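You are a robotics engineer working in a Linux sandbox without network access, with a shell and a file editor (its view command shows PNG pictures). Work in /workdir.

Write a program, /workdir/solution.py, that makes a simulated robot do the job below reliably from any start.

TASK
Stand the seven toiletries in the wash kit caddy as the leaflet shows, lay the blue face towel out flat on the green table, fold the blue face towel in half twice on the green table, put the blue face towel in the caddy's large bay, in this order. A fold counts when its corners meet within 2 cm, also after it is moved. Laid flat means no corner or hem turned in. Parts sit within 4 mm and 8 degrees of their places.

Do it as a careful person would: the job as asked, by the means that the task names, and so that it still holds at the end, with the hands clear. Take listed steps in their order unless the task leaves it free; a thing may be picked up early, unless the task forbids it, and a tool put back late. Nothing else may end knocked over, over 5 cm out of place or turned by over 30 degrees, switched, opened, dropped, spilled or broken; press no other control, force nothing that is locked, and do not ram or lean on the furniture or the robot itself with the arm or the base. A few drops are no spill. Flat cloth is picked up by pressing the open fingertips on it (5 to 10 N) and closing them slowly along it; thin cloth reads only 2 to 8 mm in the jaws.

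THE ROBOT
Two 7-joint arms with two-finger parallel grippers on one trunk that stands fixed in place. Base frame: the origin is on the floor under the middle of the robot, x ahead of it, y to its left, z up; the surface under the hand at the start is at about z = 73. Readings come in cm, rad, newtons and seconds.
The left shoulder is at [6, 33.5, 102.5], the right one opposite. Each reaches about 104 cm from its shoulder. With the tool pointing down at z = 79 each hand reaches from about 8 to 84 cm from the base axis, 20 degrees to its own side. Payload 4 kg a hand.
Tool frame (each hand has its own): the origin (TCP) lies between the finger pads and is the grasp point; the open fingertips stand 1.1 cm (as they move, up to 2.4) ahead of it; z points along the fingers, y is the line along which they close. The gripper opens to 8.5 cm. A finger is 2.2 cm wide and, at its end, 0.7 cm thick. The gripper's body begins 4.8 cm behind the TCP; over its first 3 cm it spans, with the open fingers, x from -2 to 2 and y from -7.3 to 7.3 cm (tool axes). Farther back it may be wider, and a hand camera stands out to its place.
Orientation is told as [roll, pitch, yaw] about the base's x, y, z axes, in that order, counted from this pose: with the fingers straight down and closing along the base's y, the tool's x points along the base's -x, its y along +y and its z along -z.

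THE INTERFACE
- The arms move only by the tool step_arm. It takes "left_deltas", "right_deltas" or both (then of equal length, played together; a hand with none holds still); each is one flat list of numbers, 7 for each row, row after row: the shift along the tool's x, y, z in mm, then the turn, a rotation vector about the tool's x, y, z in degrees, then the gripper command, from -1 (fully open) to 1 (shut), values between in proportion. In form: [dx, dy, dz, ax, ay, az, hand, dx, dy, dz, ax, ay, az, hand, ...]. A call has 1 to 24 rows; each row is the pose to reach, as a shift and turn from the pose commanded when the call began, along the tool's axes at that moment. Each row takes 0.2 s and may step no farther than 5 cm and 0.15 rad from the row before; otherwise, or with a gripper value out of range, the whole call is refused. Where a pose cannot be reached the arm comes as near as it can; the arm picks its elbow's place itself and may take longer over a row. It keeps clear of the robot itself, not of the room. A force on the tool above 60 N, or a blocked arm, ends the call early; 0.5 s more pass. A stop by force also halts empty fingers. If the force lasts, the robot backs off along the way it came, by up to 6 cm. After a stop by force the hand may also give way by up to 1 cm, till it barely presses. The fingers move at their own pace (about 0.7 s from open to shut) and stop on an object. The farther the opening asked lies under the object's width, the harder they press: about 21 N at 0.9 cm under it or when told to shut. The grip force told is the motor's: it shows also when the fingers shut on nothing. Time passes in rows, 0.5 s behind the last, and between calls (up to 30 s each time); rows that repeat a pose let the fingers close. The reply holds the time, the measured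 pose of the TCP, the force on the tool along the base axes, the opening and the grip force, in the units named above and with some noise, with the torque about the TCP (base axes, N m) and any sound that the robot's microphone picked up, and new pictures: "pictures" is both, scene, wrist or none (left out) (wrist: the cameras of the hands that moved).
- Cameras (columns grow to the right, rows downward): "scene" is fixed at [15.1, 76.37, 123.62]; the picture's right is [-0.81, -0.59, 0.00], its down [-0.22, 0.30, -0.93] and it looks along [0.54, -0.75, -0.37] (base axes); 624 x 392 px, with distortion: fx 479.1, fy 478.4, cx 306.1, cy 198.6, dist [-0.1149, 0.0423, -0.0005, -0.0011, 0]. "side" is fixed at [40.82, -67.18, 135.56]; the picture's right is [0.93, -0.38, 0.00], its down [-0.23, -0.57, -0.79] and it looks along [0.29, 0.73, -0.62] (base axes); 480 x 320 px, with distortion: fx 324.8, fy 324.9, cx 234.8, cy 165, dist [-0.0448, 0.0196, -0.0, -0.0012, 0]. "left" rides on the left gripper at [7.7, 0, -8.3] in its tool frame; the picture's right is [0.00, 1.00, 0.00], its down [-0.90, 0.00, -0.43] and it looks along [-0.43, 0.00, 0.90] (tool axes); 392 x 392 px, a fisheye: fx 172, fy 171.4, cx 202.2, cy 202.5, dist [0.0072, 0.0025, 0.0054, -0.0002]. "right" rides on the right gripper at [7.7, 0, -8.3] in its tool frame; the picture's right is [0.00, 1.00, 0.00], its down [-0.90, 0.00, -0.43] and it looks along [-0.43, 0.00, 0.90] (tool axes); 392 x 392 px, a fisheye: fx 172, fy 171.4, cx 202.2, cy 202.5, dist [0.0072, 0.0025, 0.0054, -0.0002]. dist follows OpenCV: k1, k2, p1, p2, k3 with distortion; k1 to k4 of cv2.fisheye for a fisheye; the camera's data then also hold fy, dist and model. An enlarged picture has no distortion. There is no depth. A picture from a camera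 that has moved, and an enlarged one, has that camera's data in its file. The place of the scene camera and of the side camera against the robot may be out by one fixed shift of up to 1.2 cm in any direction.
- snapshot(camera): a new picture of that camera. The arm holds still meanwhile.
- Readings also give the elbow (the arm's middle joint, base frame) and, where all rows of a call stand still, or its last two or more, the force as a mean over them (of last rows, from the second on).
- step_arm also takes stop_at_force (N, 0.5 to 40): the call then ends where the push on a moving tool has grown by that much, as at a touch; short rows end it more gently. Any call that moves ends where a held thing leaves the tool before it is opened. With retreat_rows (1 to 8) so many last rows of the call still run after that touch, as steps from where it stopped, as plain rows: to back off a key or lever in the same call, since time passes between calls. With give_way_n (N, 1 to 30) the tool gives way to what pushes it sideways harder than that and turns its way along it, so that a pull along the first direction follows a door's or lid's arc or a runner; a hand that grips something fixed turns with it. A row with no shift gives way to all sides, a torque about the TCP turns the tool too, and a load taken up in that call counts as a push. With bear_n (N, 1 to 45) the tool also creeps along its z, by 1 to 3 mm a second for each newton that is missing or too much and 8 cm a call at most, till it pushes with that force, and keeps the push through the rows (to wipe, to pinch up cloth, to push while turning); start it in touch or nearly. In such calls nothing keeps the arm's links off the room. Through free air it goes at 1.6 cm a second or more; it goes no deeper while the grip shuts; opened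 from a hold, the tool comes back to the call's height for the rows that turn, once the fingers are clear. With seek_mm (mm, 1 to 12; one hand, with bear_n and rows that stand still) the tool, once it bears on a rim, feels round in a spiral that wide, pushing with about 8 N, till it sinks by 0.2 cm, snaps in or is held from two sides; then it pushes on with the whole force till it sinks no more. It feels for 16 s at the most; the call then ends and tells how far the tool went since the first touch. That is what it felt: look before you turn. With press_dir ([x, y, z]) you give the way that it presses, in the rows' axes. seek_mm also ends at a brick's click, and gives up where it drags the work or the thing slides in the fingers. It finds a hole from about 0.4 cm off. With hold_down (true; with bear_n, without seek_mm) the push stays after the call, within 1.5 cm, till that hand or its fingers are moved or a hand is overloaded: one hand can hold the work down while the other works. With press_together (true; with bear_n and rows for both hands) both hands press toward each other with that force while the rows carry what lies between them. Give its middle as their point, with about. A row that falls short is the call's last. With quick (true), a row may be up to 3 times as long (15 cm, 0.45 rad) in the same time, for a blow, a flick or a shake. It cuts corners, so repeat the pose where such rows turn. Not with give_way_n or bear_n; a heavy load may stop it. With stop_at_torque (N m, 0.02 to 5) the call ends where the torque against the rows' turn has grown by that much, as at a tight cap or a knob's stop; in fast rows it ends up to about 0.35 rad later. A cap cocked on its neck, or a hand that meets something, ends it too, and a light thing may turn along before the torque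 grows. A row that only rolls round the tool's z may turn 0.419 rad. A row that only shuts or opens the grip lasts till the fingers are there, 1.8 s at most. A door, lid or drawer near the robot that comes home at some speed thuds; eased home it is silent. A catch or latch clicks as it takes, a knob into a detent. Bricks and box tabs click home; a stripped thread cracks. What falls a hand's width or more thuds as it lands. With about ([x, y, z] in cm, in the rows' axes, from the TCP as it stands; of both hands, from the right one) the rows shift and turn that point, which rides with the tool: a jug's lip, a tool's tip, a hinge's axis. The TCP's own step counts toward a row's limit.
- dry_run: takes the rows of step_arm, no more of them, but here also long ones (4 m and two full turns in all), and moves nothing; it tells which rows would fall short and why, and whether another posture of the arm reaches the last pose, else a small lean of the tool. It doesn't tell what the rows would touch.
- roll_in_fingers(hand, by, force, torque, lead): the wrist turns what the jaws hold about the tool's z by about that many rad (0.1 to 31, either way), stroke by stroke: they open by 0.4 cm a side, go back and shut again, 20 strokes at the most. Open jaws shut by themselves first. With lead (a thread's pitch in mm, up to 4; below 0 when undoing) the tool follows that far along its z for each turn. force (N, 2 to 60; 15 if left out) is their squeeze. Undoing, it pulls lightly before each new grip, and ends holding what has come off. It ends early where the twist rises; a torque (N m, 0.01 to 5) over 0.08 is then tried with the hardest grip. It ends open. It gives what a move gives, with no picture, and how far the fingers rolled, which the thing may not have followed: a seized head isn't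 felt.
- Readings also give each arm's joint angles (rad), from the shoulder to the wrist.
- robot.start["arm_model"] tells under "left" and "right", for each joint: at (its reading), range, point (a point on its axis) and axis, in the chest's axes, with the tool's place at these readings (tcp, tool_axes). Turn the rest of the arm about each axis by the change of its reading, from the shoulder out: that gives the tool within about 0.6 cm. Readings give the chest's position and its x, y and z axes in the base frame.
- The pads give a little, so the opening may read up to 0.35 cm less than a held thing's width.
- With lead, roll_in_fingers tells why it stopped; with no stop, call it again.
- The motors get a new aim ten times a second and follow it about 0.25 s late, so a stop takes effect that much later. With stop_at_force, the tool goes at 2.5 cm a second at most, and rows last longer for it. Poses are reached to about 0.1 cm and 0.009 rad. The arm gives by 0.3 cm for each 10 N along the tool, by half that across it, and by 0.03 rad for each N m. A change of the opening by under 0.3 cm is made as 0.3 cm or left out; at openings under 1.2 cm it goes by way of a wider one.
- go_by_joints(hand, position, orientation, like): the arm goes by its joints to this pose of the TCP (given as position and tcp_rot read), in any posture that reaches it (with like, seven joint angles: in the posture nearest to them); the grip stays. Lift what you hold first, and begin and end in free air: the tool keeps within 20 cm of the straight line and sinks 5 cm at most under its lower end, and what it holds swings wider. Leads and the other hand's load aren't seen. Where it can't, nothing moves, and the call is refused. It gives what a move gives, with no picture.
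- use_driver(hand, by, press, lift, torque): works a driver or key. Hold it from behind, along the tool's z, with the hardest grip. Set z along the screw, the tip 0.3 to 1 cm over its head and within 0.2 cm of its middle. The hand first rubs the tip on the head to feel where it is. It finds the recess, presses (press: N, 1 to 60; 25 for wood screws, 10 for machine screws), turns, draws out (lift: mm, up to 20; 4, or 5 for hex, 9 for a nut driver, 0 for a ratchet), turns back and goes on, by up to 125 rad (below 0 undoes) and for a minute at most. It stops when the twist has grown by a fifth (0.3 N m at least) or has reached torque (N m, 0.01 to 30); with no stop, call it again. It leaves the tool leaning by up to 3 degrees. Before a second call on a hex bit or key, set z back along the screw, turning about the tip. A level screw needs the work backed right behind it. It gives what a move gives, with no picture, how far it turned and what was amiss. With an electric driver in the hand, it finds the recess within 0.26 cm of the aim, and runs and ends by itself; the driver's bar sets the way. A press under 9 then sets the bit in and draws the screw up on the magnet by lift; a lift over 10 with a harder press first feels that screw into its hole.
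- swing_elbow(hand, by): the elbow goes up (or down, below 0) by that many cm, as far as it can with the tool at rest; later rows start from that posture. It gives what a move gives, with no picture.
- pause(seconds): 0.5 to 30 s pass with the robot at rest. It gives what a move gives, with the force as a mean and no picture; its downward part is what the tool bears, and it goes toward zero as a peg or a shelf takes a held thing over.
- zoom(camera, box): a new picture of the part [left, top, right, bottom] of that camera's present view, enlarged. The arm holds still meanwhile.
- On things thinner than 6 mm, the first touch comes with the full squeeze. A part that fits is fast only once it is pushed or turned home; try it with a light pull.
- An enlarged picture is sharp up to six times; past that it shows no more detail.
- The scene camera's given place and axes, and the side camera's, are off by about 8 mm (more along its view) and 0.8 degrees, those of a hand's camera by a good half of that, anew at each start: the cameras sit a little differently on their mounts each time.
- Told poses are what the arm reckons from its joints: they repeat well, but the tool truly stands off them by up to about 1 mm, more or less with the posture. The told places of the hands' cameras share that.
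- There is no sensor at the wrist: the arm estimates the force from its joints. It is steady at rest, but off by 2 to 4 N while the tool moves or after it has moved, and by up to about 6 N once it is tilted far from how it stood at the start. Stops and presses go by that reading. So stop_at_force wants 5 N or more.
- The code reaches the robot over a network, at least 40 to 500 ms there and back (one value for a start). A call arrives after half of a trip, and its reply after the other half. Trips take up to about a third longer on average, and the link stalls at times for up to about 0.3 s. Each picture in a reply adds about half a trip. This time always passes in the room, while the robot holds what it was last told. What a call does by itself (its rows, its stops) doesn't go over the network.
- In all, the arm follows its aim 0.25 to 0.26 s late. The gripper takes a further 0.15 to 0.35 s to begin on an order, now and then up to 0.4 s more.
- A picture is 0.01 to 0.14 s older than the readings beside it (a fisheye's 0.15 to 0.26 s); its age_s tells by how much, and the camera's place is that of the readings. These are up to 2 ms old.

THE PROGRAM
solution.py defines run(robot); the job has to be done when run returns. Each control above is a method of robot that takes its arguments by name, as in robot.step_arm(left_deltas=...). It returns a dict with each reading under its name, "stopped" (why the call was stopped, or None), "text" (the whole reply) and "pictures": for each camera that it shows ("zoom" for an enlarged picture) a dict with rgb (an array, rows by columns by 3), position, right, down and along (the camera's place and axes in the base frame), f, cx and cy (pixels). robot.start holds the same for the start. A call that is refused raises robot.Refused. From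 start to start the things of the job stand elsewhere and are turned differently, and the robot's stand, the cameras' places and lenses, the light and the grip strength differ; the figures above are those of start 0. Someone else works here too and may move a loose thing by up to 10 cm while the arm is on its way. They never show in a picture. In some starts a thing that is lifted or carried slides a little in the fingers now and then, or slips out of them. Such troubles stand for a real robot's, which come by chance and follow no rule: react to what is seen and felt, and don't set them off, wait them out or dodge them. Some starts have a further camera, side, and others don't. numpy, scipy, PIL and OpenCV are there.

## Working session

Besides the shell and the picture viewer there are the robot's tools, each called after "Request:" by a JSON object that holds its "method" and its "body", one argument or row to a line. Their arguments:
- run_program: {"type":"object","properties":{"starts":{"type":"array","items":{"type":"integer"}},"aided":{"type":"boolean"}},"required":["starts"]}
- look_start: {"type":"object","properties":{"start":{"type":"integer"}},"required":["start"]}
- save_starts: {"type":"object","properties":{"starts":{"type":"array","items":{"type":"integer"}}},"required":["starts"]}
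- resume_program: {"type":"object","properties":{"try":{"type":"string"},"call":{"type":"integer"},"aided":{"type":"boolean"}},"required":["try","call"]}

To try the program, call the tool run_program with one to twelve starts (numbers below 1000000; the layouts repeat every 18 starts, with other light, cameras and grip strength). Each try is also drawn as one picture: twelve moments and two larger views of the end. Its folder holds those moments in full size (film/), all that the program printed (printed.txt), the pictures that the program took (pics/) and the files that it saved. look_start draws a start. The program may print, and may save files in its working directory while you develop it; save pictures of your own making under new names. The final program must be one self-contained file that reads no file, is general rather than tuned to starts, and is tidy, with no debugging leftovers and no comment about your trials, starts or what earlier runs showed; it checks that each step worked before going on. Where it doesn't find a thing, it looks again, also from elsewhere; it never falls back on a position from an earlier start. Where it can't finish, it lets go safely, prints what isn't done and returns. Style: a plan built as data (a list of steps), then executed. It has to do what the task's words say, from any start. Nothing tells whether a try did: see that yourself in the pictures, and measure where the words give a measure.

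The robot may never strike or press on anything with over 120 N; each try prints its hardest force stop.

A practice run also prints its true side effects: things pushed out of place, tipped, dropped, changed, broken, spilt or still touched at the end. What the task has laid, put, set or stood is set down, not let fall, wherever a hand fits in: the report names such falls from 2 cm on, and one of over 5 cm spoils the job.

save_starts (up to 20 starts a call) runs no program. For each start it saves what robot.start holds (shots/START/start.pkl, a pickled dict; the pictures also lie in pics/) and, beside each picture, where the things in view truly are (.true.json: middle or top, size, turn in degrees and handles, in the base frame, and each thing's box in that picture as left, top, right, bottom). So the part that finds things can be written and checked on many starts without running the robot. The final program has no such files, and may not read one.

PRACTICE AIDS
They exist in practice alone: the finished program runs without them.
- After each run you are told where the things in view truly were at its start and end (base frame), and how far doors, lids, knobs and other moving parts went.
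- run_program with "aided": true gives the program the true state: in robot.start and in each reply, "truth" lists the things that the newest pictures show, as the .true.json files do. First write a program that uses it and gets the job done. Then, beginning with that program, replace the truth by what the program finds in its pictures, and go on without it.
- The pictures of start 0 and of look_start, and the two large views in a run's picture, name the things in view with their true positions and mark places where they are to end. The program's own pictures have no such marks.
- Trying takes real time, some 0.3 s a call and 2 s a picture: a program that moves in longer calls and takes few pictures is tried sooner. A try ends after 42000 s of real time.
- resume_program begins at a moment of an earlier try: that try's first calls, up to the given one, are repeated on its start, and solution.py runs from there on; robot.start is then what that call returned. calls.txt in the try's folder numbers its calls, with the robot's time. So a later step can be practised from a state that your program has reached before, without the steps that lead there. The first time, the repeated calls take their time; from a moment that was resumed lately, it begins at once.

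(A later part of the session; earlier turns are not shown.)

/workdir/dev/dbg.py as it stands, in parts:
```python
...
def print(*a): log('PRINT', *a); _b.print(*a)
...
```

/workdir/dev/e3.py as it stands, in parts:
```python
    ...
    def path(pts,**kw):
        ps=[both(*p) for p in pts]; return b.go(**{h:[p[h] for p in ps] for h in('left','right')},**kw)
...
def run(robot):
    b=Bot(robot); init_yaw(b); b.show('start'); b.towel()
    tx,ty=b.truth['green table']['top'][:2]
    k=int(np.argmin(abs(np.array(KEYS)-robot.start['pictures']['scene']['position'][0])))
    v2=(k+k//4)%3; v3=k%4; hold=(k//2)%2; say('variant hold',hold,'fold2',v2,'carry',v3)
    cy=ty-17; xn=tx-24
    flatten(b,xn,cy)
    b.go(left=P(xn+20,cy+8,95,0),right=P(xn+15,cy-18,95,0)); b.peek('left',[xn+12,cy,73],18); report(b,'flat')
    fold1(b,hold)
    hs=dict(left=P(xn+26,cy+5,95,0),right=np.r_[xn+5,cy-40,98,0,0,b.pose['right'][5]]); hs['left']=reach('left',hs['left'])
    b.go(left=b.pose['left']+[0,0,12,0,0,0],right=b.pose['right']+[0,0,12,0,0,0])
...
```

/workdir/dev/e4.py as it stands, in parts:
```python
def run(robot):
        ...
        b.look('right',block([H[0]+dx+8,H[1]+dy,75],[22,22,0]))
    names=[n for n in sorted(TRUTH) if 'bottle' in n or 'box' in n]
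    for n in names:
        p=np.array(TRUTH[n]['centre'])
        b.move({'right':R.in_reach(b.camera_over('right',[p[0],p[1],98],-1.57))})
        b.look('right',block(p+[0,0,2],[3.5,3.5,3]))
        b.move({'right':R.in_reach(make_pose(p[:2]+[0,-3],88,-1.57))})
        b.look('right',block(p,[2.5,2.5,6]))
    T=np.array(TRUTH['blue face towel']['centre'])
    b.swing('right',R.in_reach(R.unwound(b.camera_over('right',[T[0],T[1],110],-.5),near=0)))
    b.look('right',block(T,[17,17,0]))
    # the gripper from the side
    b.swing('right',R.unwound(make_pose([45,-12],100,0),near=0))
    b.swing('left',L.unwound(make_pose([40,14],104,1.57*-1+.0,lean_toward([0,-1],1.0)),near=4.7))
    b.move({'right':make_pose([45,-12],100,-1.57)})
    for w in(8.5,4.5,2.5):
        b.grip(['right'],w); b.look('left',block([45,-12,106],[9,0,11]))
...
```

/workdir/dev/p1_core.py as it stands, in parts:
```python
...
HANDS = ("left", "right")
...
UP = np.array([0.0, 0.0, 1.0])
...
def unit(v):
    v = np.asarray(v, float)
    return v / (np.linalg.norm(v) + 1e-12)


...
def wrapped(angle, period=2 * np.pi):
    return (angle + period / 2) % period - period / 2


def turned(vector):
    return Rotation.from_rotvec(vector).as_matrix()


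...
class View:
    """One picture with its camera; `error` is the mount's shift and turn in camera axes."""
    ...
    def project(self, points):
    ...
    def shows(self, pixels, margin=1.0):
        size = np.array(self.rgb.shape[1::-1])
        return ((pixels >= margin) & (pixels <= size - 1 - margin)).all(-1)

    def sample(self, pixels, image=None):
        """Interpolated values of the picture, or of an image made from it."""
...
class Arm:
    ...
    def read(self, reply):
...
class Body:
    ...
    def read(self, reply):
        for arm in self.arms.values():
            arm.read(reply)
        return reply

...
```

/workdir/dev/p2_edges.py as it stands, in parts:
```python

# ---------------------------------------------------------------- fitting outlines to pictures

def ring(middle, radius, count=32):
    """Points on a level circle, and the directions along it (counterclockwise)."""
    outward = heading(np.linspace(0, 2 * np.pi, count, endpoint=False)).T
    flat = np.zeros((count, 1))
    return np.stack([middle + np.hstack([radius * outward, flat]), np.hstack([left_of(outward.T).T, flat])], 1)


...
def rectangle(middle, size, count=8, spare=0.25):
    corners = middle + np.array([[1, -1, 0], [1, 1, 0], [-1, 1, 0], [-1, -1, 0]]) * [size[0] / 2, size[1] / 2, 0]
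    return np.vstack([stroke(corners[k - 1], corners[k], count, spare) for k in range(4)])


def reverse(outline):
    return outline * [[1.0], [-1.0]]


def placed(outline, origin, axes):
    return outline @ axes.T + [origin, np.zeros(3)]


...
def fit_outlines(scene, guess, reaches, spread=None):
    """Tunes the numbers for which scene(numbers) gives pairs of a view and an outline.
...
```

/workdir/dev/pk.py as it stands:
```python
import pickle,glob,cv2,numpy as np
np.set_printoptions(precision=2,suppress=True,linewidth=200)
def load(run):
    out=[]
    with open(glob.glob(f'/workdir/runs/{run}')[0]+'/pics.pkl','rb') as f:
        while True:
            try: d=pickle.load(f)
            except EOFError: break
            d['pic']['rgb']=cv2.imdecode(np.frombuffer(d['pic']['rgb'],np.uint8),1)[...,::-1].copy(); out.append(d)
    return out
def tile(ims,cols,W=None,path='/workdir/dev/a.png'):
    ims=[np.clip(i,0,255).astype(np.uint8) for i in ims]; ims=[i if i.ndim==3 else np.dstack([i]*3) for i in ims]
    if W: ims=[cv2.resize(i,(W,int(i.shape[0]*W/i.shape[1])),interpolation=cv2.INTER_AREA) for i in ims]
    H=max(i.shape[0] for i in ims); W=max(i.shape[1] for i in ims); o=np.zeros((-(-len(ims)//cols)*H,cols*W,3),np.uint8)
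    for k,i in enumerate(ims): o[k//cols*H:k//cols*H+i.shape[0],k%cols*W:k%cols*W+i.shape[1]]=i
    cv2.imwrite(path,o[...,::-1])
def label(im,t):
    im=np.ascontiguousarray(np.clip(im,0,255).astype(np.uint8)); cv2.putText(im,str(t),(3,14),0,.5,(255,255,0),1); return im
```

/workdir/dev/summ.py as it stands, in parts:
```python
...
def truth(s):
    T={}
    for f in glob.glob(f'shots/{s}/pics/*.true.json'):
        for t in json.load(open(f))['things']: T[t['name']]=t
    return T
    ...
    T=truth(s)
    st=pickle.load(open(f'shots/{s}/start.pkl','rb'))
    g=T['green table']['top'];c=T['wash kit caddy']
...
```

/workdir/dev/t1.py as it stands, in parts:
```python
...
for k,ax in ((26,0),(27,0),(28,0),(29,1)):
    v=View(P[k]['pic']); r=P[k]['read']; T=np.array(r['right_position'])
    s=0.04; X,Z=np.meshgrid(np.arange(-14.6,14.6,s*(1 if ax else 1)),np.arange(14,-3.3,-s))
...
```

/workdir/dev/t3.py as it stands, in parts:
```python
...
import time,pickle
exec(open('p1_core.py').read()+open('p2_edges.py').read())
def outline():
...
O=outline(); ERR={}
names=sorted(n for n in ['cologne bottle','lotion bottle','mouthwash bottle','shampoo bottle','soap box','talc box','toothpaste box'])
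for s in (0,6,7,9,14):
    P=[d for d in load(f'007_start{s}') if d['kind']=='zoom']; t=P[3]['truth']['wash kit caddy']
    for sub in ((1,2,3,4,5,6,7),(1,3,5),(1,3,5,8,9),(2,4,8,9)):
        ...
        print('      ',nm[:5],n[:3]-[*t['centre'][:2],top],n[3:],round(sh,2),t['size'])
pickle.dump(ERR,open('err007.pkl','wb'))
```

```bash
cd /workdir/dev; cat > t4.py <<'E'
from pk import *
import pickle,json,glob,sys
sys.path.insert(0,'.')
exec(open('p1_core.py').read()+open('p2_edges.py').read())
ERR=pickle.load(open('err007.pkl','rb'))
names=['cologne bottle','lotion bottle','mouthwash bottle','shampoo bottle','soap box','talc box','toothpaste box']
def hsv(c): return cv2.cvtColor(np.float32(c).reshape(1,-1,3)/255,cv2.COLOR_RGB2HSV)[0]*[1,100,100]
for nm in names:
    o=nm[:5]
    for s in (0,6,7,9,14):
        P=[d for d in load(f'007_start{s}') if d['kind']=='zoom']; t=P[11]['truth'][nm]; i=names.index(nm)
        v=View(P[12+2*i]['pic'],ERR[s]); c=np.array(t['centre']); d=unit((v.place-c)*[1,1,0])
        pts=c+d*1.1+np.outer(np.linspace(-2.5,1,30),UP)
        o+=' | %3d %2d %2d'%tuple(np.median(hsv(v.sample(v.project(pts))),0))+' / %3d %2d %2d'%tuple(hsv(v.sample(v.project(np.array([[c[0],c[1],73+t['size'][2]]]))))[0])
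    print(o)
import os; os.chdir('..'); from summ import truth
ims=[]
for s in sorted(int(x) for x in os.listdir('shots')):
    st=pickle.load(open(f'shots/{s}/start.pkl','rb')); T=truth(s); g=T['green table']['top']; o=str(s)
    for h in HANDS:
        v=View(st['pictures'][h]); X,Y=np.meshgrid(np.linspace(g[0]-32,g[0]-22,12),np.linspace(g[1]-55,g[1]-8,30)); p=v.project(np.dstack([X,Y,X*0+73]).reshape(-1,3)); p=p[v.shows(p)]
        c=np.median(v.sample(p),0); o+=f' {c.astype(int)} '+'%3d %2d %2d'%tuple(hsv(c)[0])
    c=np.array(T['blue face towel']['centre']); v=View(st['pictures']['left']); X,Y=np.meshgrid(np.linspace(-5,5,12),np.linspace(-5,5,12)); p=v.project((c+np.dstack([X,Y,X*0])).reshape(-1,3)); o+='  towel %3d %2d %2d'%tuple(np.median(hsv(v.sample(p)),0))
    print(o)
E
python3 t4.py
```

```text
colog | 340 27 30 / 220  0 70 | 335  9 33 / 188  6 100 |  18 19 36 / 197  0 99 | 352 34 73 / 186  0 100 | 345 23 29 / 200  9 91
lotio |  29 59 51 /  20  1 80 |  46 35 41 /   0  0 100 |  38 42 42 /  71  0 99 |  44 36 31 / 120  0 100 |  29 55 34 / 198  7 93
mouth | 211 73 32 / 335  2 73 | 214 66 50 / 196  0 99 | 212 67 37 / 305  0 100 | 211 66 80 /  64  1 99 | 215 59 38 / 197  9 95
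shamp | 131 50 22 / 355  1 78 | 146 53 35 / 179  5 100 | 135 35 40 /  90  0 100 | 142 44 30 /   0  0 100 | 146 49 29 / 201  9 88
soap  | 269 43 62 / 267 40 66 | 227 32 49 / 252 43 100 | 263 44 86 / 262 42 95 | 250 22 17 / 259 40 71 | 256 46 66 / 255 44 72
talc  |  78 21 29 / 168  2 59 |  16 16 33 / 199 13 95 | 162  2 94 / 187  0 99 |  91  5 33 / 149  0 92 | 193  9 79 / 195  9 86
tooth |  12 51 47 /   1 59 72 |   7 51 31 / 355 51 77 |   9 51 34 / 358 55 78 |  14 49 29 / 358 56 79 |  10 44 25 / 356 51 62
0 [104 136 112] 135 23 53 [ 89 114  96] 137 21 44  towel 194 43 63
1 [ 89 119 100] 141 24 46 [ 68 103  90] 158 34 40  towel 195 54 41
2 [114 149 133] 152 23 58 [104 136 113] 137 23 53  towel 201 59 62
3 [118 159 149] 166 25 62 [ 94 116  99] 134 19 45  towel 202 58 60
4 [ 86 125 111] 157 30 49 [ 83 111  99] 154 24 43  towel 199 63 65
5 [ 82 109  97] 152 24 42 [74 93 88] 163 20 36  towel 201 57 48
6 [103 141 132] 165 26 55 [106 145 137] 168 26 57  towel 200 57 60
7 [116 140 131] 158 16 55 [102 133 116] 146 23 52  towel 199 58 65
8 [106 144 126] 150 26 56 [ 86 122 108] 156 29 48  towel 198 54 57
9 [ 84 115 111] 172 26 45 [ 87 114 103] 155 23 44  towel 204 64 47
10 [100 122 104] 132 18 48 [ 82 104  88] 135 20 40  towel 199 51 58
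11 [104 142 128] 157 26 56 [104 136 121] 151 23 53  towel 200 56 67
12 [ 82 105  89] 139 22 41 [ 88 117 111] 167 24 46  towel 196 44 79
13 [ 84 114  99] 150 26 45 [ 86 119 100] 146 27 46  towel 198 60 44
14 [102 137 124] 157 25 54 [70 97 85] 153 27 38  towel 201 54 74
15 [120 154 147] 168 21 60 [121 141 135] 161 14 55  towel 201 60 54
16 [111 152 141] 162 27 59 [125 170 155] 159 26 66  towel 199 49 85
17 [73 97 82] 142 23 38 [ 70 101  91] 160 30 39  towel 198 58 39
19 [ 89 117 101] 146 23 45 [ 82 110  93] 144 24 43  towel 199 55 49
32 [104 134 119] 148 22 52 [ 80 108  93] 147 26 42  towel 201 51 65
35 [ 69 102  92] 161 31 40 [ 77 113  97] 153 31 44  towel 200 61 43
37 [ 92 134 123] 165 30 52 [ 80 114 101] 157 29 44  towel 203 59 65
50 [108 136 116] 138 20 53 [110 140 120] 141 21 55  towel 199 48 78
53 [ 77 104  94] 158 25 41 [ 86 108  91] 133 20 42  towel 202 60 61
55 [ 87 119 109] 161 26 46 [ 90 127 113] 156 28 50  towel 200 60 55
68 [ 78 102  90] 149 23 40 [ 80 102  92] 152 21 40  towel 202 54 60
71 [111 154 151] 175 27 60 [ 89 127 113] 157 29 49  towel 204 64 85
```

```bash
cd /workdir/dev; cat > t5.py <<'E'
from pk import *
import pickle
exec(open('p1_core.py').read()+open('p2_edges.py').read())
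ERR=pickle.load(open('err007.pkl','rb'))
names=['cologne bottle','lotion bottle','mouthwash bottle','shampoo bottle','soap box','talc box','toothpaste box']
ims=[]
for nm,s,k in (('shampoo bottle',6,5),('shampoo bottle',6,1),('mouthwash bottle',6,4),('lotion bottle',6,3),('lotion bottle',14,2),('cologne bottle',14,8),('mouthwash bottle',14,4)):
    P=[d for d in load(f'007_start{s}') if d['kind']=='zoom']; t=P[11]['truth'][nm]; v=View(P[k]['pic'],ERR[s]); c=np.array(t['centre']); d=unit((v.place-c)*[1,1,0]); e=np.cross(UP,d)
    X,Z=np.meshgrid(np.arange(-2.5,2.5,.025),np.arange(10,-1,-.025)); pts=np.array([c[0],c[1],73])+X[...,None]*e+Z[...,None]*UP
    im=np.ascontiguousarray(v.sample(v.project(pts)).astype(np.uint8))
    for g in range(0,10): cv2.line(im,(0,int((10-g)/.025)),(25,int((10-g)/.025)),(255,0,0),1); cv2.putText(im,str(g),(2,int((10-g)/.025)-2),0,.4,(255,255,0),1)
    ims.append(label(im,'%d'%np.degrees(np.arctan2(np.linalg.norm((v.place-c)[:2]),(v.place-c)[2]))))
tile(ims,7)
E
python3 t5.py
```

```text
(no output)
```

View /workdir/dev/a.png

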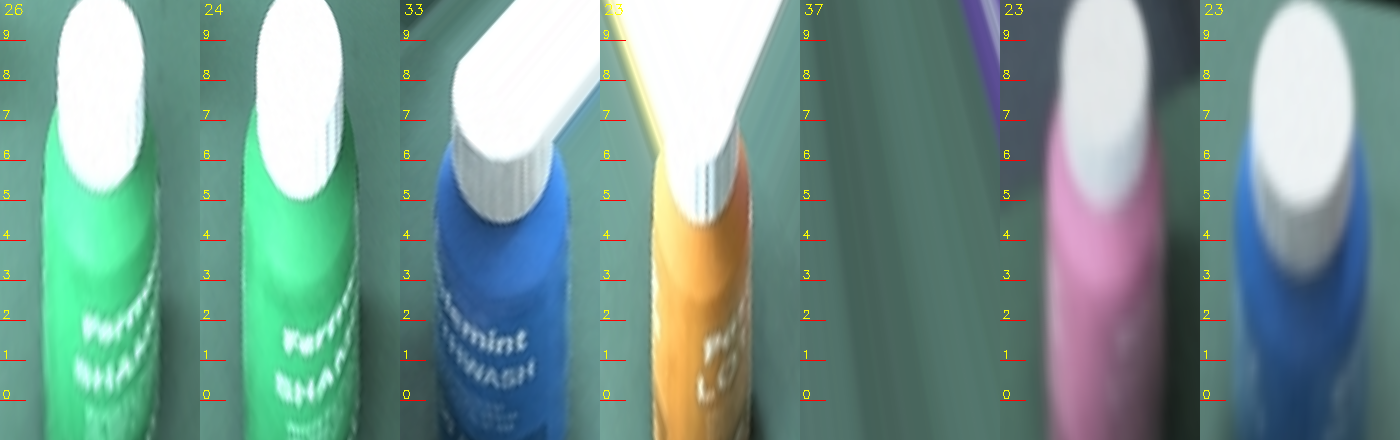

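```bash
cd /workdir/dev; cat > p3_things.py <<'E'


# ---------------------------------------------------------------- the things of the job

TABLE = 73.0
FLOOR = TABLE + 0.4
RIM = TABLE + 2.4
CADDY_SIZE = (28.2, 19.8)
BAY_MIDDLE, BAY_SIZE = (4.8, 0.0), (17.4, 18.6)
TABLE_GREEN = np.array([0.76, 1.0, 0.89])
COLOURS = {  # hue, how far it may differ, least saturation
    "green": (140, 22, 0.45), "pink": (322, 22, 0.18), "blue": (217, 11, 0.55), "orange": (32, 16, 0.45),
    "purple": (260, 24, 0.25), "red": (2, 16, 0.42), "towel": (200, 14, 0.38), "table": (152, 26, 0.1)}


class Toiletry:
    """A bottle or a box. Its own axes: x along its width, z up from the middle of its foot."""

    def __init__(self, name, colour, size, socket):
        self.name, self.colour, self.size, self.socket = name, colour, np.array(size), socket
        self.height = size[2]
        self.round = name.endswith("bottle")
        self.foot, self.axes = None, np.eye(3)
        self.stowed = False

    def section(self, z, scale=1.0, play=0.0):
        if self.round:
            return ring([0.0, 0.0, z], scale * self.size[0] / 2 + play)
        return rectangle([0.0, 0.0, z], scale * self.size[:2] + 2 * play)

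    def top(self):
        return self.section(self.height, 0.745) if self.round else self.section(self.height, play=-0.02)

    def points(self, heights, scale=1.0):
        """Points round the body where it now is."""
        return np.vstack([self.section(z, scale)[:, 0] for z in heights]) @ self.axes.T + self.foot

    def stand(self, xy, yaw=0.0, z=TABLE):
        self.foot, self.axes = np.array([xy[0], xy[1], z]), turned([0.0, 0.0, yaw])


def leaflet():
    """The toiletries in the leaflet's order, each with its socket in the caddy's axes."""
    return [Toiletry("shampoo bottle", "green", (2.8, 2.8, 8.8), (-6.9, 6.6)),
            Toiletry("cologne bottle", "pink", (2.8, 2.8, 8.8), (-6.9, 2.1)),
            Toiletry("mouthwash bottle", "blue", (3.3, 3.3, 7.8), (-6.9, -2.4)),
            Toiletry("lotion bottle", "orange", (2.4, 2.4, 8.0), (-6.9, -6.8)),
            Toiletry("soap box", "purple", (5.0, 2.2, 7.2), (-12.1, 5.6)),
            Toiletry("talc box", "white", (3.8, 2.2, 7.6), (-12.1, -6.0)),
            Toiletry("toothpaste box", "red", (3.0, 2.4, 10.5), (-12.1, -0.6))]


class Caddy:
    """Its own axes: x from the sockets toward the large bay, the origin in its middle."""

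    def __init__(self, toiletries):
        self.toiletries = toiletries
        self.place = np.zeros(3)

    def at(self, spot, z=RIM):
        return np.append(self.place[:2] + turned([0, 0, self.place[2]])[:2, :2] @ spot, z)

    def own(self, points):
        return (np.asarray(points)[..., :2] - self.place[:2]) @ turned([0, 0, self.place[2]])[:2, :2]

    def covers(self, points, margin=0.0):
        return (np.abs(self.own(points)) < np.array(CADDY_SIZE) / 2 + margin).all(-1)

    def sockets(self, toiletries):
        return [reverse(placed(thing.section(0.0, play=0.09), [*thing.socket, 0.0], turned([0, 0, np.pi / 2])))
                for thing in toiletries]

    def edges(self):
        """The rims of the empty sockets and of the deck round them."""
        near, far, half = -CADDY_SIZE[0] / 2, BAY_MIDDLE[0] - BAY_SIZE[0] / 2, CADDY_SIZE[1] / 2
        deck = rectangle([(near + far) / 2, 0.0, 0.0], (far - near, 2 * half), 16, 1.0)
        return np.vstack([deck, *self.sockets(thing for thing in self.toiletries if not thing.stowed)])

    def laid(self, outline, place=None):
        x, y, yaw = self.place if place is None else place
        return placed(outline, [x, y, RIM], turned([0.0, 0.0, yaw]))

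    def stencil(self, yaw, cell):
        """How the caddy looks from above: light, with darker sockets, on a dark ground."""
        half = int(19 / cell)
        image = np.zeros((2 * half + 1,) * 2, np.float32)
        shapes = [(rectangle([0, 0, 0], CADDY_SIZE, spare=0.0), 1.0),
                  *((socket, 0.0) for socket in self.sockets(self.toiletries))]
        for outline, value in shapes:
            cells = self.laid(outline, (0.0, 0.0, yaw))[:, 0, 1::-1] / cell + half
            cv2.fillPoly(image, [np.int32(np.round(cells * 16))], value, shift=4)
        return image


class Chart:
    """A level grid of places, rows along x and columns along y."""

    def __init__(self, low, high, cell):
        self.low, self.cell = np.array(low, float), cell
        self.xy = np.dstack(np.meshgrid(*(np.arange(a, b, cell) for a, b in zip(low, high)), indexing="ij"))

    def at(self, z):
        return np.dstack([self.xy, np.full(self.xy.shape[:2], z)])

    def paint(self, view, z, image=None):
        """What a view shows on this grid at a height, and where it shows anything."""
        points = self.at(z)
        pixels, local = view.project(points), (points - view.place) @ view.axes
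        above_fingers = local[..., 1] < 0.16 * local[..., 2]
        return view.sample(pixels, image), view.shows(pixels) & above_fingers

    def blurred(self, image, radius):
        return cv2.GaussianBlur(np.float32(image), (0, 0), radius / self.cell)

    def peaks(self, scores, count, apart):
        scores = scores.copy()
        for _ in range(count):
            index = np.unravel_index(scores.argmax(), scores.shape)
            yield self.xy[index], float(scores[index])
            scores[np.linalg.norm(self.xy - self.xy[index], axis=2) < apart] = -np.inf


class Palette:
    """Tells colours apart, with the camera's cast taken out by the green of the table."""

    def __init__(self, table_colour=TABLE_GREEN):
        self.gain = np.float32(TABLE_GREEN * table_colour[1] / table_colour)

    def match(self, rgb, colour):
        rgb = np.float32(rgb) * self.gain / 255
        hsv = cv2.cvtColor(rgb.reshape(-1, 1, 3), cv2.COLOR_RGB2HSV).reshape(rgb.shape)
        hue, saturation, value = np.moveaxis(hsv, -1, 0)
        if colour == "white":
            return np.clip((0.19 - saturation) / 0.06, 0, 1) * np.clip((value - 0.42) / 0.15, 0, 1)
        middle, width, least = COLOURS[colour]
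        return (np.clip(3 - 3 * np.abs(wrapped(hue - middle, 360)) / (1.2 * width), 0, 1)
                * np.clip((saturation - least) / 0.1 + 0.5, 0, 1) * (value > 0.12))


def spot_caddy(caddy, view):
    """The caddy's rough place in a wide picture, and how well it matches."""
    chart = Chart((10, -75), (105, 45), 0.3)
    colours, seen = chart.paint(view, RIM)
    light = colours.min(2)
    light = np.where(seen, light, np.median(light[seen])).astype(np.float32)
    light = chart.blurred(light, 0.2) - 0.8 * chart.blurred(light, 2.5)
    best = (-1.0, None)
    for yaw in np.arange(-np.pi, np.pi, 0.04):
        stencil = caddy.stencil(yaw, chart.cell)
        stencil = chart.blurred(stencil, 0.2) - 0.8 * chart.blurred(stencil, 2.5)
        _, score, _, (column, row) = cv2.minMaxLoc(cv2.matchTemplate(light, stencil, cv2.TM_CCOEFF_NORMED))
        if score > best[0]:
            best = (score, np.append(chart.xy[row + len(stencil) // 2, column + len(stencil) // 2], yaw))
    return best[1], best[0]


def standing_scores(thing, views, chart, palette):
    """For each place, how much the views look as if the thing stood there."""
    tops, bodies, counts = [], [], []
    radius = 0.37 * thing.size[0] if thing.round else 0.5 * thing.size[1]
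    for view in views:
        colour = palette.match(view.rgb, thing.colour)
        lid = palette.match(view.rgb, "white") if thing.round else colour
        top, seen = chart.paint(view, TABLE + thing.height, lid)
        tops.append(seen * (chart.blurred(top, 0.6 * radius) - 0.7 * chart.blurred(top, 1.2 * thing.size[0])))
        column = [chart.paint(view, TABLE + z, colour)[0] for z in np.linspace(1, thing.height - 1.5, 4)]
        bodies.append(seen * chart.blurred(np.mean(column, 0), 0.5 * thing.size[1]))
        counts.append(seen)
    count = np.maximum(np.sum(counts, 0), 1.5)
    return np.maximum(np.sum(tops, 0) / count, 0) * np.sqrt(np.sum(bodies, 0) / count)


def fit_standing(thing, view, palette, xy, z=TABLE, search=2.5):
    """Fits the thing's top near a place. Returns x, y and yaw, or None if it does not stand there."""
    chart = Chart(np.array(xy) - search - 4, np.array(xy) + search + 4, 0.06)
    lid = palette.match(view.rgb, "white" if thing.round else thing.colour)
    colours, lid = chart.paint(view, z + thing.height)[0], chart.paint(view, z + thing.height, lid)[0]
    slope = np.linalg.norm(np.gradient(chart.blurred(colours, 0.06), axis=(0, 1)), axis=(0, 3))
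    edges, half = chart.blurred(np.minimum(slope, 8.0) / 8.0, 0.08), int(4 / chart.cell)
    best = (-np.inf, None)
    for yaw in [0.0] if thing.round else np.arange(0, np.pi, 0.06):
        cells = placed(thing.top(), np.zeros(3), turned([0, 0, yaw]))[:, 0, :2] / chart.cell
        size = np.array(lid.shape) - 2 * half

        def mean_at(image, spots):
            corners = np.round(spots).astype(int) + half
            return np.mean([image[a:a + size[0], b:b + size[1]] for a, b in corners], 0)

        scores = mean_at(edges, cells) + mean_at(lid - edges, 0.8 * cells) - 0.3 * mean_at(lid, 1.25 * cells)
        index = np.unravel_index(scores.argmax(), scores.shape)
        if scores[index] > best[0]:
            best = (scores[index], np.append(chart.xy[index[0] + half, index[1] + half], yaw))
    found, share = fit_outlines(
        lambda p: [(view, placed(thing.top(), [p[0], p[1], z], turned([0, 0, p[2]])))],
        best[1], (0.2, 0.12), spread=(1, 1, 0.01 if thing.round else 1))
    inner = placed(thing.top() * [0.7, 0.7, 1], [*found[:2], z], turned([0, 0, found[2]]))[:, 0]
    checks = [share, palette.match(view.sample(view.project(inner)), "white" if thing.round else thing.colour).mean()]
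    if thing.round:
        body = np.vstack([thing.section(thing.height - h, 0.93)[:, 0] for h in (2.7, 4)]) + [*found[:2], z]
        checks.append(3 * palette.match(view.sample(view.project(body)), thing.colour).mean())
    log('fit_standing',thing.name,found,np.array(checks))  #DBG
    return found if min(checks) > 0.6 else None
E
cat > off.py <<'E'
from pk import *
import pickle,time,glob,os
src=''.join(open('/workdir/dev/'+f).read() for f in sorted(os.listdir('/workdir/dev')) if f[0]=='p' and f[1].isdigit())
exec(src)
LOGGED=[]
def log(*a): LOGGED.append(a)
E
cat > t6.py <<'E'
from off import *
ERR=pickle.load(open('err007.pkl','rb'))
os.chdir('..'); from summ import truth
T=leaflet(); C=Caddy(T)
for s in sorted(int(x) for x in os.listdir('shots'))[:18]:
    st=pickle.load(open(f'shots/{s}/start.pkl','rb')); t=truth(s)['wash kit caddy']; t0=time.time()
    pl,sc=spot_caddy(C,View(st['pictures']['right'])); print(s,pl[:2]-t['centre'][:2],round(np.degrees(pl[2])-t['yaw']-90),round(sc,2),round(time.time()-t0,1),st['right_position'],end=' | ')
print()
for s in (0,6,7,9,14):
    P=[d for d in load(f'007_start{s}') if d['kind']=='zoom']; tr=P[11]['truth']; t=tr['wash kit caddy']
    print(s,spot_caddy(C,View(P[0]['pic'])))
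    C.place=np.r_[t['centre'][:2],np.radians(t['yaw']+90)]
    V=[View(P[k]['pic'],ERR[s]) for k in(8,9,10)]
    ch=Chart(C.place[:2]-[42,26],C.place[:2]+[18,50],.25)
    col,seen=ch.paint(V[1],73); m=seen&C.covers(ch.xy,6)&~C.covers(ch.xy,2); pal=Palette(np.median(col[m],0))
    for th in T:
        t0=time.time(); sc=standing_scores(th,V,ch,pal)*~C.covers(ch.xy,.5); c=np.array(tr[th.name]['centre'][:2])
        i=sorted(x.name for x in T).index(th.name); o=''
        for k in(0,1):
            f=fit_standing(th,View(P[11+2*i+k]['pic'],ERR[s]),pal,c+[.7,-.5]); o+=f' {LOGGED[-1][2][:2]-c} {np.degrees(wrapped(LOGGED[-1][2][2]-np.radians(tr[th.name]["yaw"]),np.pi))*(not th.round):.1f} {LOGGED[-1][3]}'
        print('  ',th.name[:5],[(round(np.linalg.norm(p-c),1),round(v,2)) for p,v in ch.peaks(sc,2,3)],o,round(time.time()-t0,1))
E
python3 t6.py | sed 's/np.float64//g'
```

```text
0 [-0.1 -0.1] -1 0.47 1.0 [49.28, -22.91, 97.66] | 1 [-0.2 -0.2] -1 0.68 0.9 [51.14, -37.06, 106.91] | 2 [ 0.6 -0.2] 0 0.62 0.9 [48.6, -24.44, 102.58] | 3 [-0.1 -0.3] -1 0.65 0.9 [52.52, -37.08, 102.02] | 4 [0.  0.3] -1 0.55 1.0 [48.4, -41.7, 101.3] | 5 [0.  0.3] 1 0.63 0.8 [53.38, -32.88, 100.71] | 6 [-0.2  0.5] 1 0.64 0.8 [50.63, -37.0, 104.26] | 7 [-0.1 -0.2] 1 0.78 0.9 [51.37, -36.04, 100.83] | 8 [-0.1  0.1] -1 0.49 1.0 [46.9, -34.17, 101.48] | 9 [-0.1 -0.5] 0 0.67 1.0 [47.63, -26.15, 106.23] | 10 [-0.3 -0.3] 0 0.66 1.0 [49.5, -22.6, 101.22] | 11 [ 0.1 -0.1] 0 0.59 1.0 [53.34, -35.06, 100.03] | 12 [ 0.8 -0.1] 1 0.34 1.0 [45.41, -29.83, 102.74] | 13 [ 0. -1.] -1 0.55 1.0 [50.66, -19.67, 98.71] | 14 [-0.1  0.2] 0 0.59 1.0 [53.15, -48.72, 102.64] | 15 [-0.2 -0.3] 1 0.59 1.0 [50.01, -21.16, 103.73] | 16 [ 0.  -0.4] 0 0.5 1.0 [44.72, -30.83, 107.29] | 17 [0.8 0.3] 1 0.54 1.0 [47.77, -25.96, 103.67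] | 
0 (array([ 68.2 , -16.5 ,   0.02]), 0.728473961353302)
   shamp [((0.3), 0.43), ((24.0), 0.01)]  [ 0.01 -0.04] 0.0 [1.   1.   1.21] [0.06 0.02] 0.0 [1.  1.  1.7] 0.3
   colog [((0.3), 0.39), ((2.8), 0.02)]  [ 0.12 -0.11] 0.0 [0.97 1.   1.56] [ 0.11 -0.07] 0.0 [1.   1.   1.46] 0.3
   mouth [((0.4), 0.37), ((42.4), 0.02)]  [ 0.05 -0.01] -0.0 [1.   1.   1.55] [0.06 0.08] -0.0 [1.   1.   1.49] 0.3
   lotio [((0.2), 0.29), ((12.2), 0.02)]  [ 0.07 -0.02] -0.0 [0.84 1.   0.75] [0.05 0.07] -0.0 [0.94 1.   1.54] 0.3
   soap  [((0.1), 0.77), ((3.1), 0.3)]  [0.03 0.  ] 0.6 [0.97 1.  ] [ 0.09 -0.02] -0.0 [0.97 1.  ] 0.5
   talc  [((42.6), 0.44), ((0.2), 0.39)]  [-0.04 -0.12] 0.1 [1.   0.99] [ 0.14 -0.15] 0.1 [1. 1.] 0.5
   tooth [((0.5), 0.32), ((3.4), 0.1)]  [0.1  0.01] -0.2 [0.78 1.  ] [ 0.13 -0.08] 0.0 [1. 1.] 0.3
6 (array([ 63.4 , -31.8 ,   0.02]), 0.7053475975990295)
   shamp [((0.3), 0.27), ((19.5), 0.03)]  [0.01 0.  ] 0.0 [1.   0.99 1.47] [ 0.04 -0.02] 0.0 [1.  1.  1.7] 0.3
   colog [((0.4), 0.33), ((2.6), 0.04)]  [0.02 0.04] -0.0 [0.75 0.81 1.56] [ 0.04 -0.03] -0.0 [1.   1.   1.34] 0.2
   mouth [((0.7), 0.29), ((3.4), 0.11)]  [ 0.03 -0.13] -0.0 [1.  1.  1.9] [ 0.04 -0.02] -0.0 [0.97 0.86 1.45] 0.2
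   lotio [((0.2), 0.28), ((23.0), 0.06)]  [0.02 0.05] -0.0 [1.   0.82 1.67] [0.02 0.01] -0.0 [0.91 0.82 1.68] 0.3
   soap  [((1.3), 0.7), ((1.8), 0.35)]  [-0.11  0.09] 0.2 [0.94 1.  ] [-0.05  0.  ] 0.1 [0.75 1.  ] 0.4
   talc  [((0.5), 0.5), ((43.4), 0.5)]  [ 0.01 -0.04] -0.3 [1.   0.94] [ 0.01 -0.1 ] -0.0 [0.88 1.  ] 0.5
   tooth [((0.3), 0.69), ((3.1), 0.19)]  [-0.03 -0.08] -0.5 [0.75 1.  ] [-0.06 -0.08] -0.2 [0.75 1.  ] 0.4
7 (array([ 53.2 , -21.9 ,   0.02]), 0.711811363697052)
   shamp [((0.2), 0.26), ((18.2), 0.02)]  [ 0.06 -0.04] 0.0 [1.   1.   1.09] [ 0.05 -0.05] 0.0 [1.   1.   1.31] 0.3
   colog [((0.2), 0.38), ((5.5), 0.0)]  [ 0.05 -0.09] -0.0 [0.97 1.   1.56] [-0.   -0.08] -0.0 [1.   1.   1.11] 0.3
   mouth [((0.4), 0.32), ((2.7), 0.04)]  [ 0.14 -0.07] 0.0 [1.   1.   1.47] [ 0.14 -0.06] 0.0 [1.   1.   1.52] 0.3
   lotio [((0.2), 0.34), ((21.3), 0.03)]  [ 0.02 -0.1 ] 0.0 [1.   1.   1.64] [ 0.01 -0.08] 0.0 [0.94 1.   1.52] 0.3
   soap  [((0.2), 0.8), ((3.0), 0.22)]  [ 0.08 -0.02] 0.3 [0.94 1.  ] [ 0.04 -0.05] 0.8 [1. 1.] 0.4
   talc  [((38.7), 0.53), ((57.1), 0.47)]  [ 0.11 -0.1 ] 0.2 [1. 1.] [ 0.09 -0.12] -0.0 [1. 1.] 0.4
   tooth [((0.2), 0.57), ((3.0), 0.23)]  [ 0.1  -0.06] -0.8 [0.94 1.  ] [ 0.07 -0.04] -0.4 [0.88 1.  ] 0.3
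9 (array([ 58.9 , -15.9 ,   0.06]), 0.7053240537643433)
   shamp [((0.0), 0.37), ((6.8), 0.0)]  [-0.04 -0.09] 0.0 [1.   1.   1.58] [-0.01 -0.11] 0.0 [1.   1.   1.66] 0.3
   colog [((0.5), 0.17), ((3.5), 0.03)]  [ 0.03 -0.02] 0.0 [0.56 1.   0.38] [-0.05  0.  ] -0.0 [0.78 1.   0.7 ] 0.3
   mouth [((0.5), 0.34), ((4.1), 0.04)]  [-0.01 -0.03] -0.0 [1.   1.   0.62] [-0.09  0.1 ] -0.0 [0.91 1.   1.09] 0.3
   lotio [((0.1), 0.45), ((40.2), 0.04)]  [-0.05 -0.03] -0.0 [1.   1.   1.92] [0.03 0.01] -0.0 [1.   1.   1.72] 0.3
   soap  [((0.2), 0.43), ((2.9), 0.14)]  [-0.01 -0.02] -0.3 [0.97 1.  ] [-0.05 -0.12] -0.3 [1. 1.] 0.5
   talc  [((0.2), 0.79), ((10.8), 0.68)]  [ 0.04 -0.01] 0.4 [1. 1.] [ 0.03 -0.02] 0.4 [1. 1.] 0.4
   tooth [((0.2), 0.68), ((2.9), 0.17)]  [-0.09  0.02] 0.4 [1. 1.] [-0.07  0.  ] 0.5 [0.75 1.  ] 0.3
14 (array([ 62.2, -31.2,   0.1]), 0.7347249984741211)
   shamp [((0.2), 0.34), ((22.0), 0.02)]  [ 0. -0.] -0.0 [1.   1.   1.42] [-0.01 -0.01] -0.0 [1.   1.   1.54] 0.3
   colog [((0.3), 0.44), ((5.0), 0.0)]  [ 0.07 -0.  ] 0.0 [1.   1.   1.54] [0.06 0.  ] 0.0 [1.   1.   1.32] 0.3
   mouth [((0.2), 0.19), ((4.2), 0.01)]  [-0.02  0.02] 0.0 [1.   1.   1.65] [-0.01  0.03] 0.0 [1.   1.   1.37] 0.3
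   lotio [((0.1), 0.34), ((7.0), 0.03)]  [ 0.   -0.02] 0.0 [1.   1.   1.69] [-0.03 -0.  ] 0.0 [1.   1.   1.74] 0.3
   soap  [((0.3), 0.79), ((2.8), 0.23)]  [ 0.06 -0.04] -0.0 [1. 1.] [ 0.08 -0.03] 0.1 [1. 1.] 0.4
   talc  [((0.1), 0.73), ((34.4), 0.48)]  [ 0.03 -0.02] -0.7 [1. 1.] [-0.   -0.03] -0.7 [1. 1.] 0.4
   tooth [((0.5), 0.6), ((2.7), 0.24)]  [ 0.01 -0.05] -0.7 [1. 1.] [-0.01 -0.02] -0.5 [1. 1.] 0.4
```

```bash
cd /workdir/dev; python3 -c "
from pk import *
P=[d for d in load('007_start9') if d['kind']=='zoom']; Q=[d for d in load('007_start0') if d['kind']=='zoom']
tile([label(d['pic']['rgb'],i) for i,d in enumerate([P[11],P[12],P[15],P[16],Q[13],P[9]])],6,260)
"
```

```text
(no output)
```

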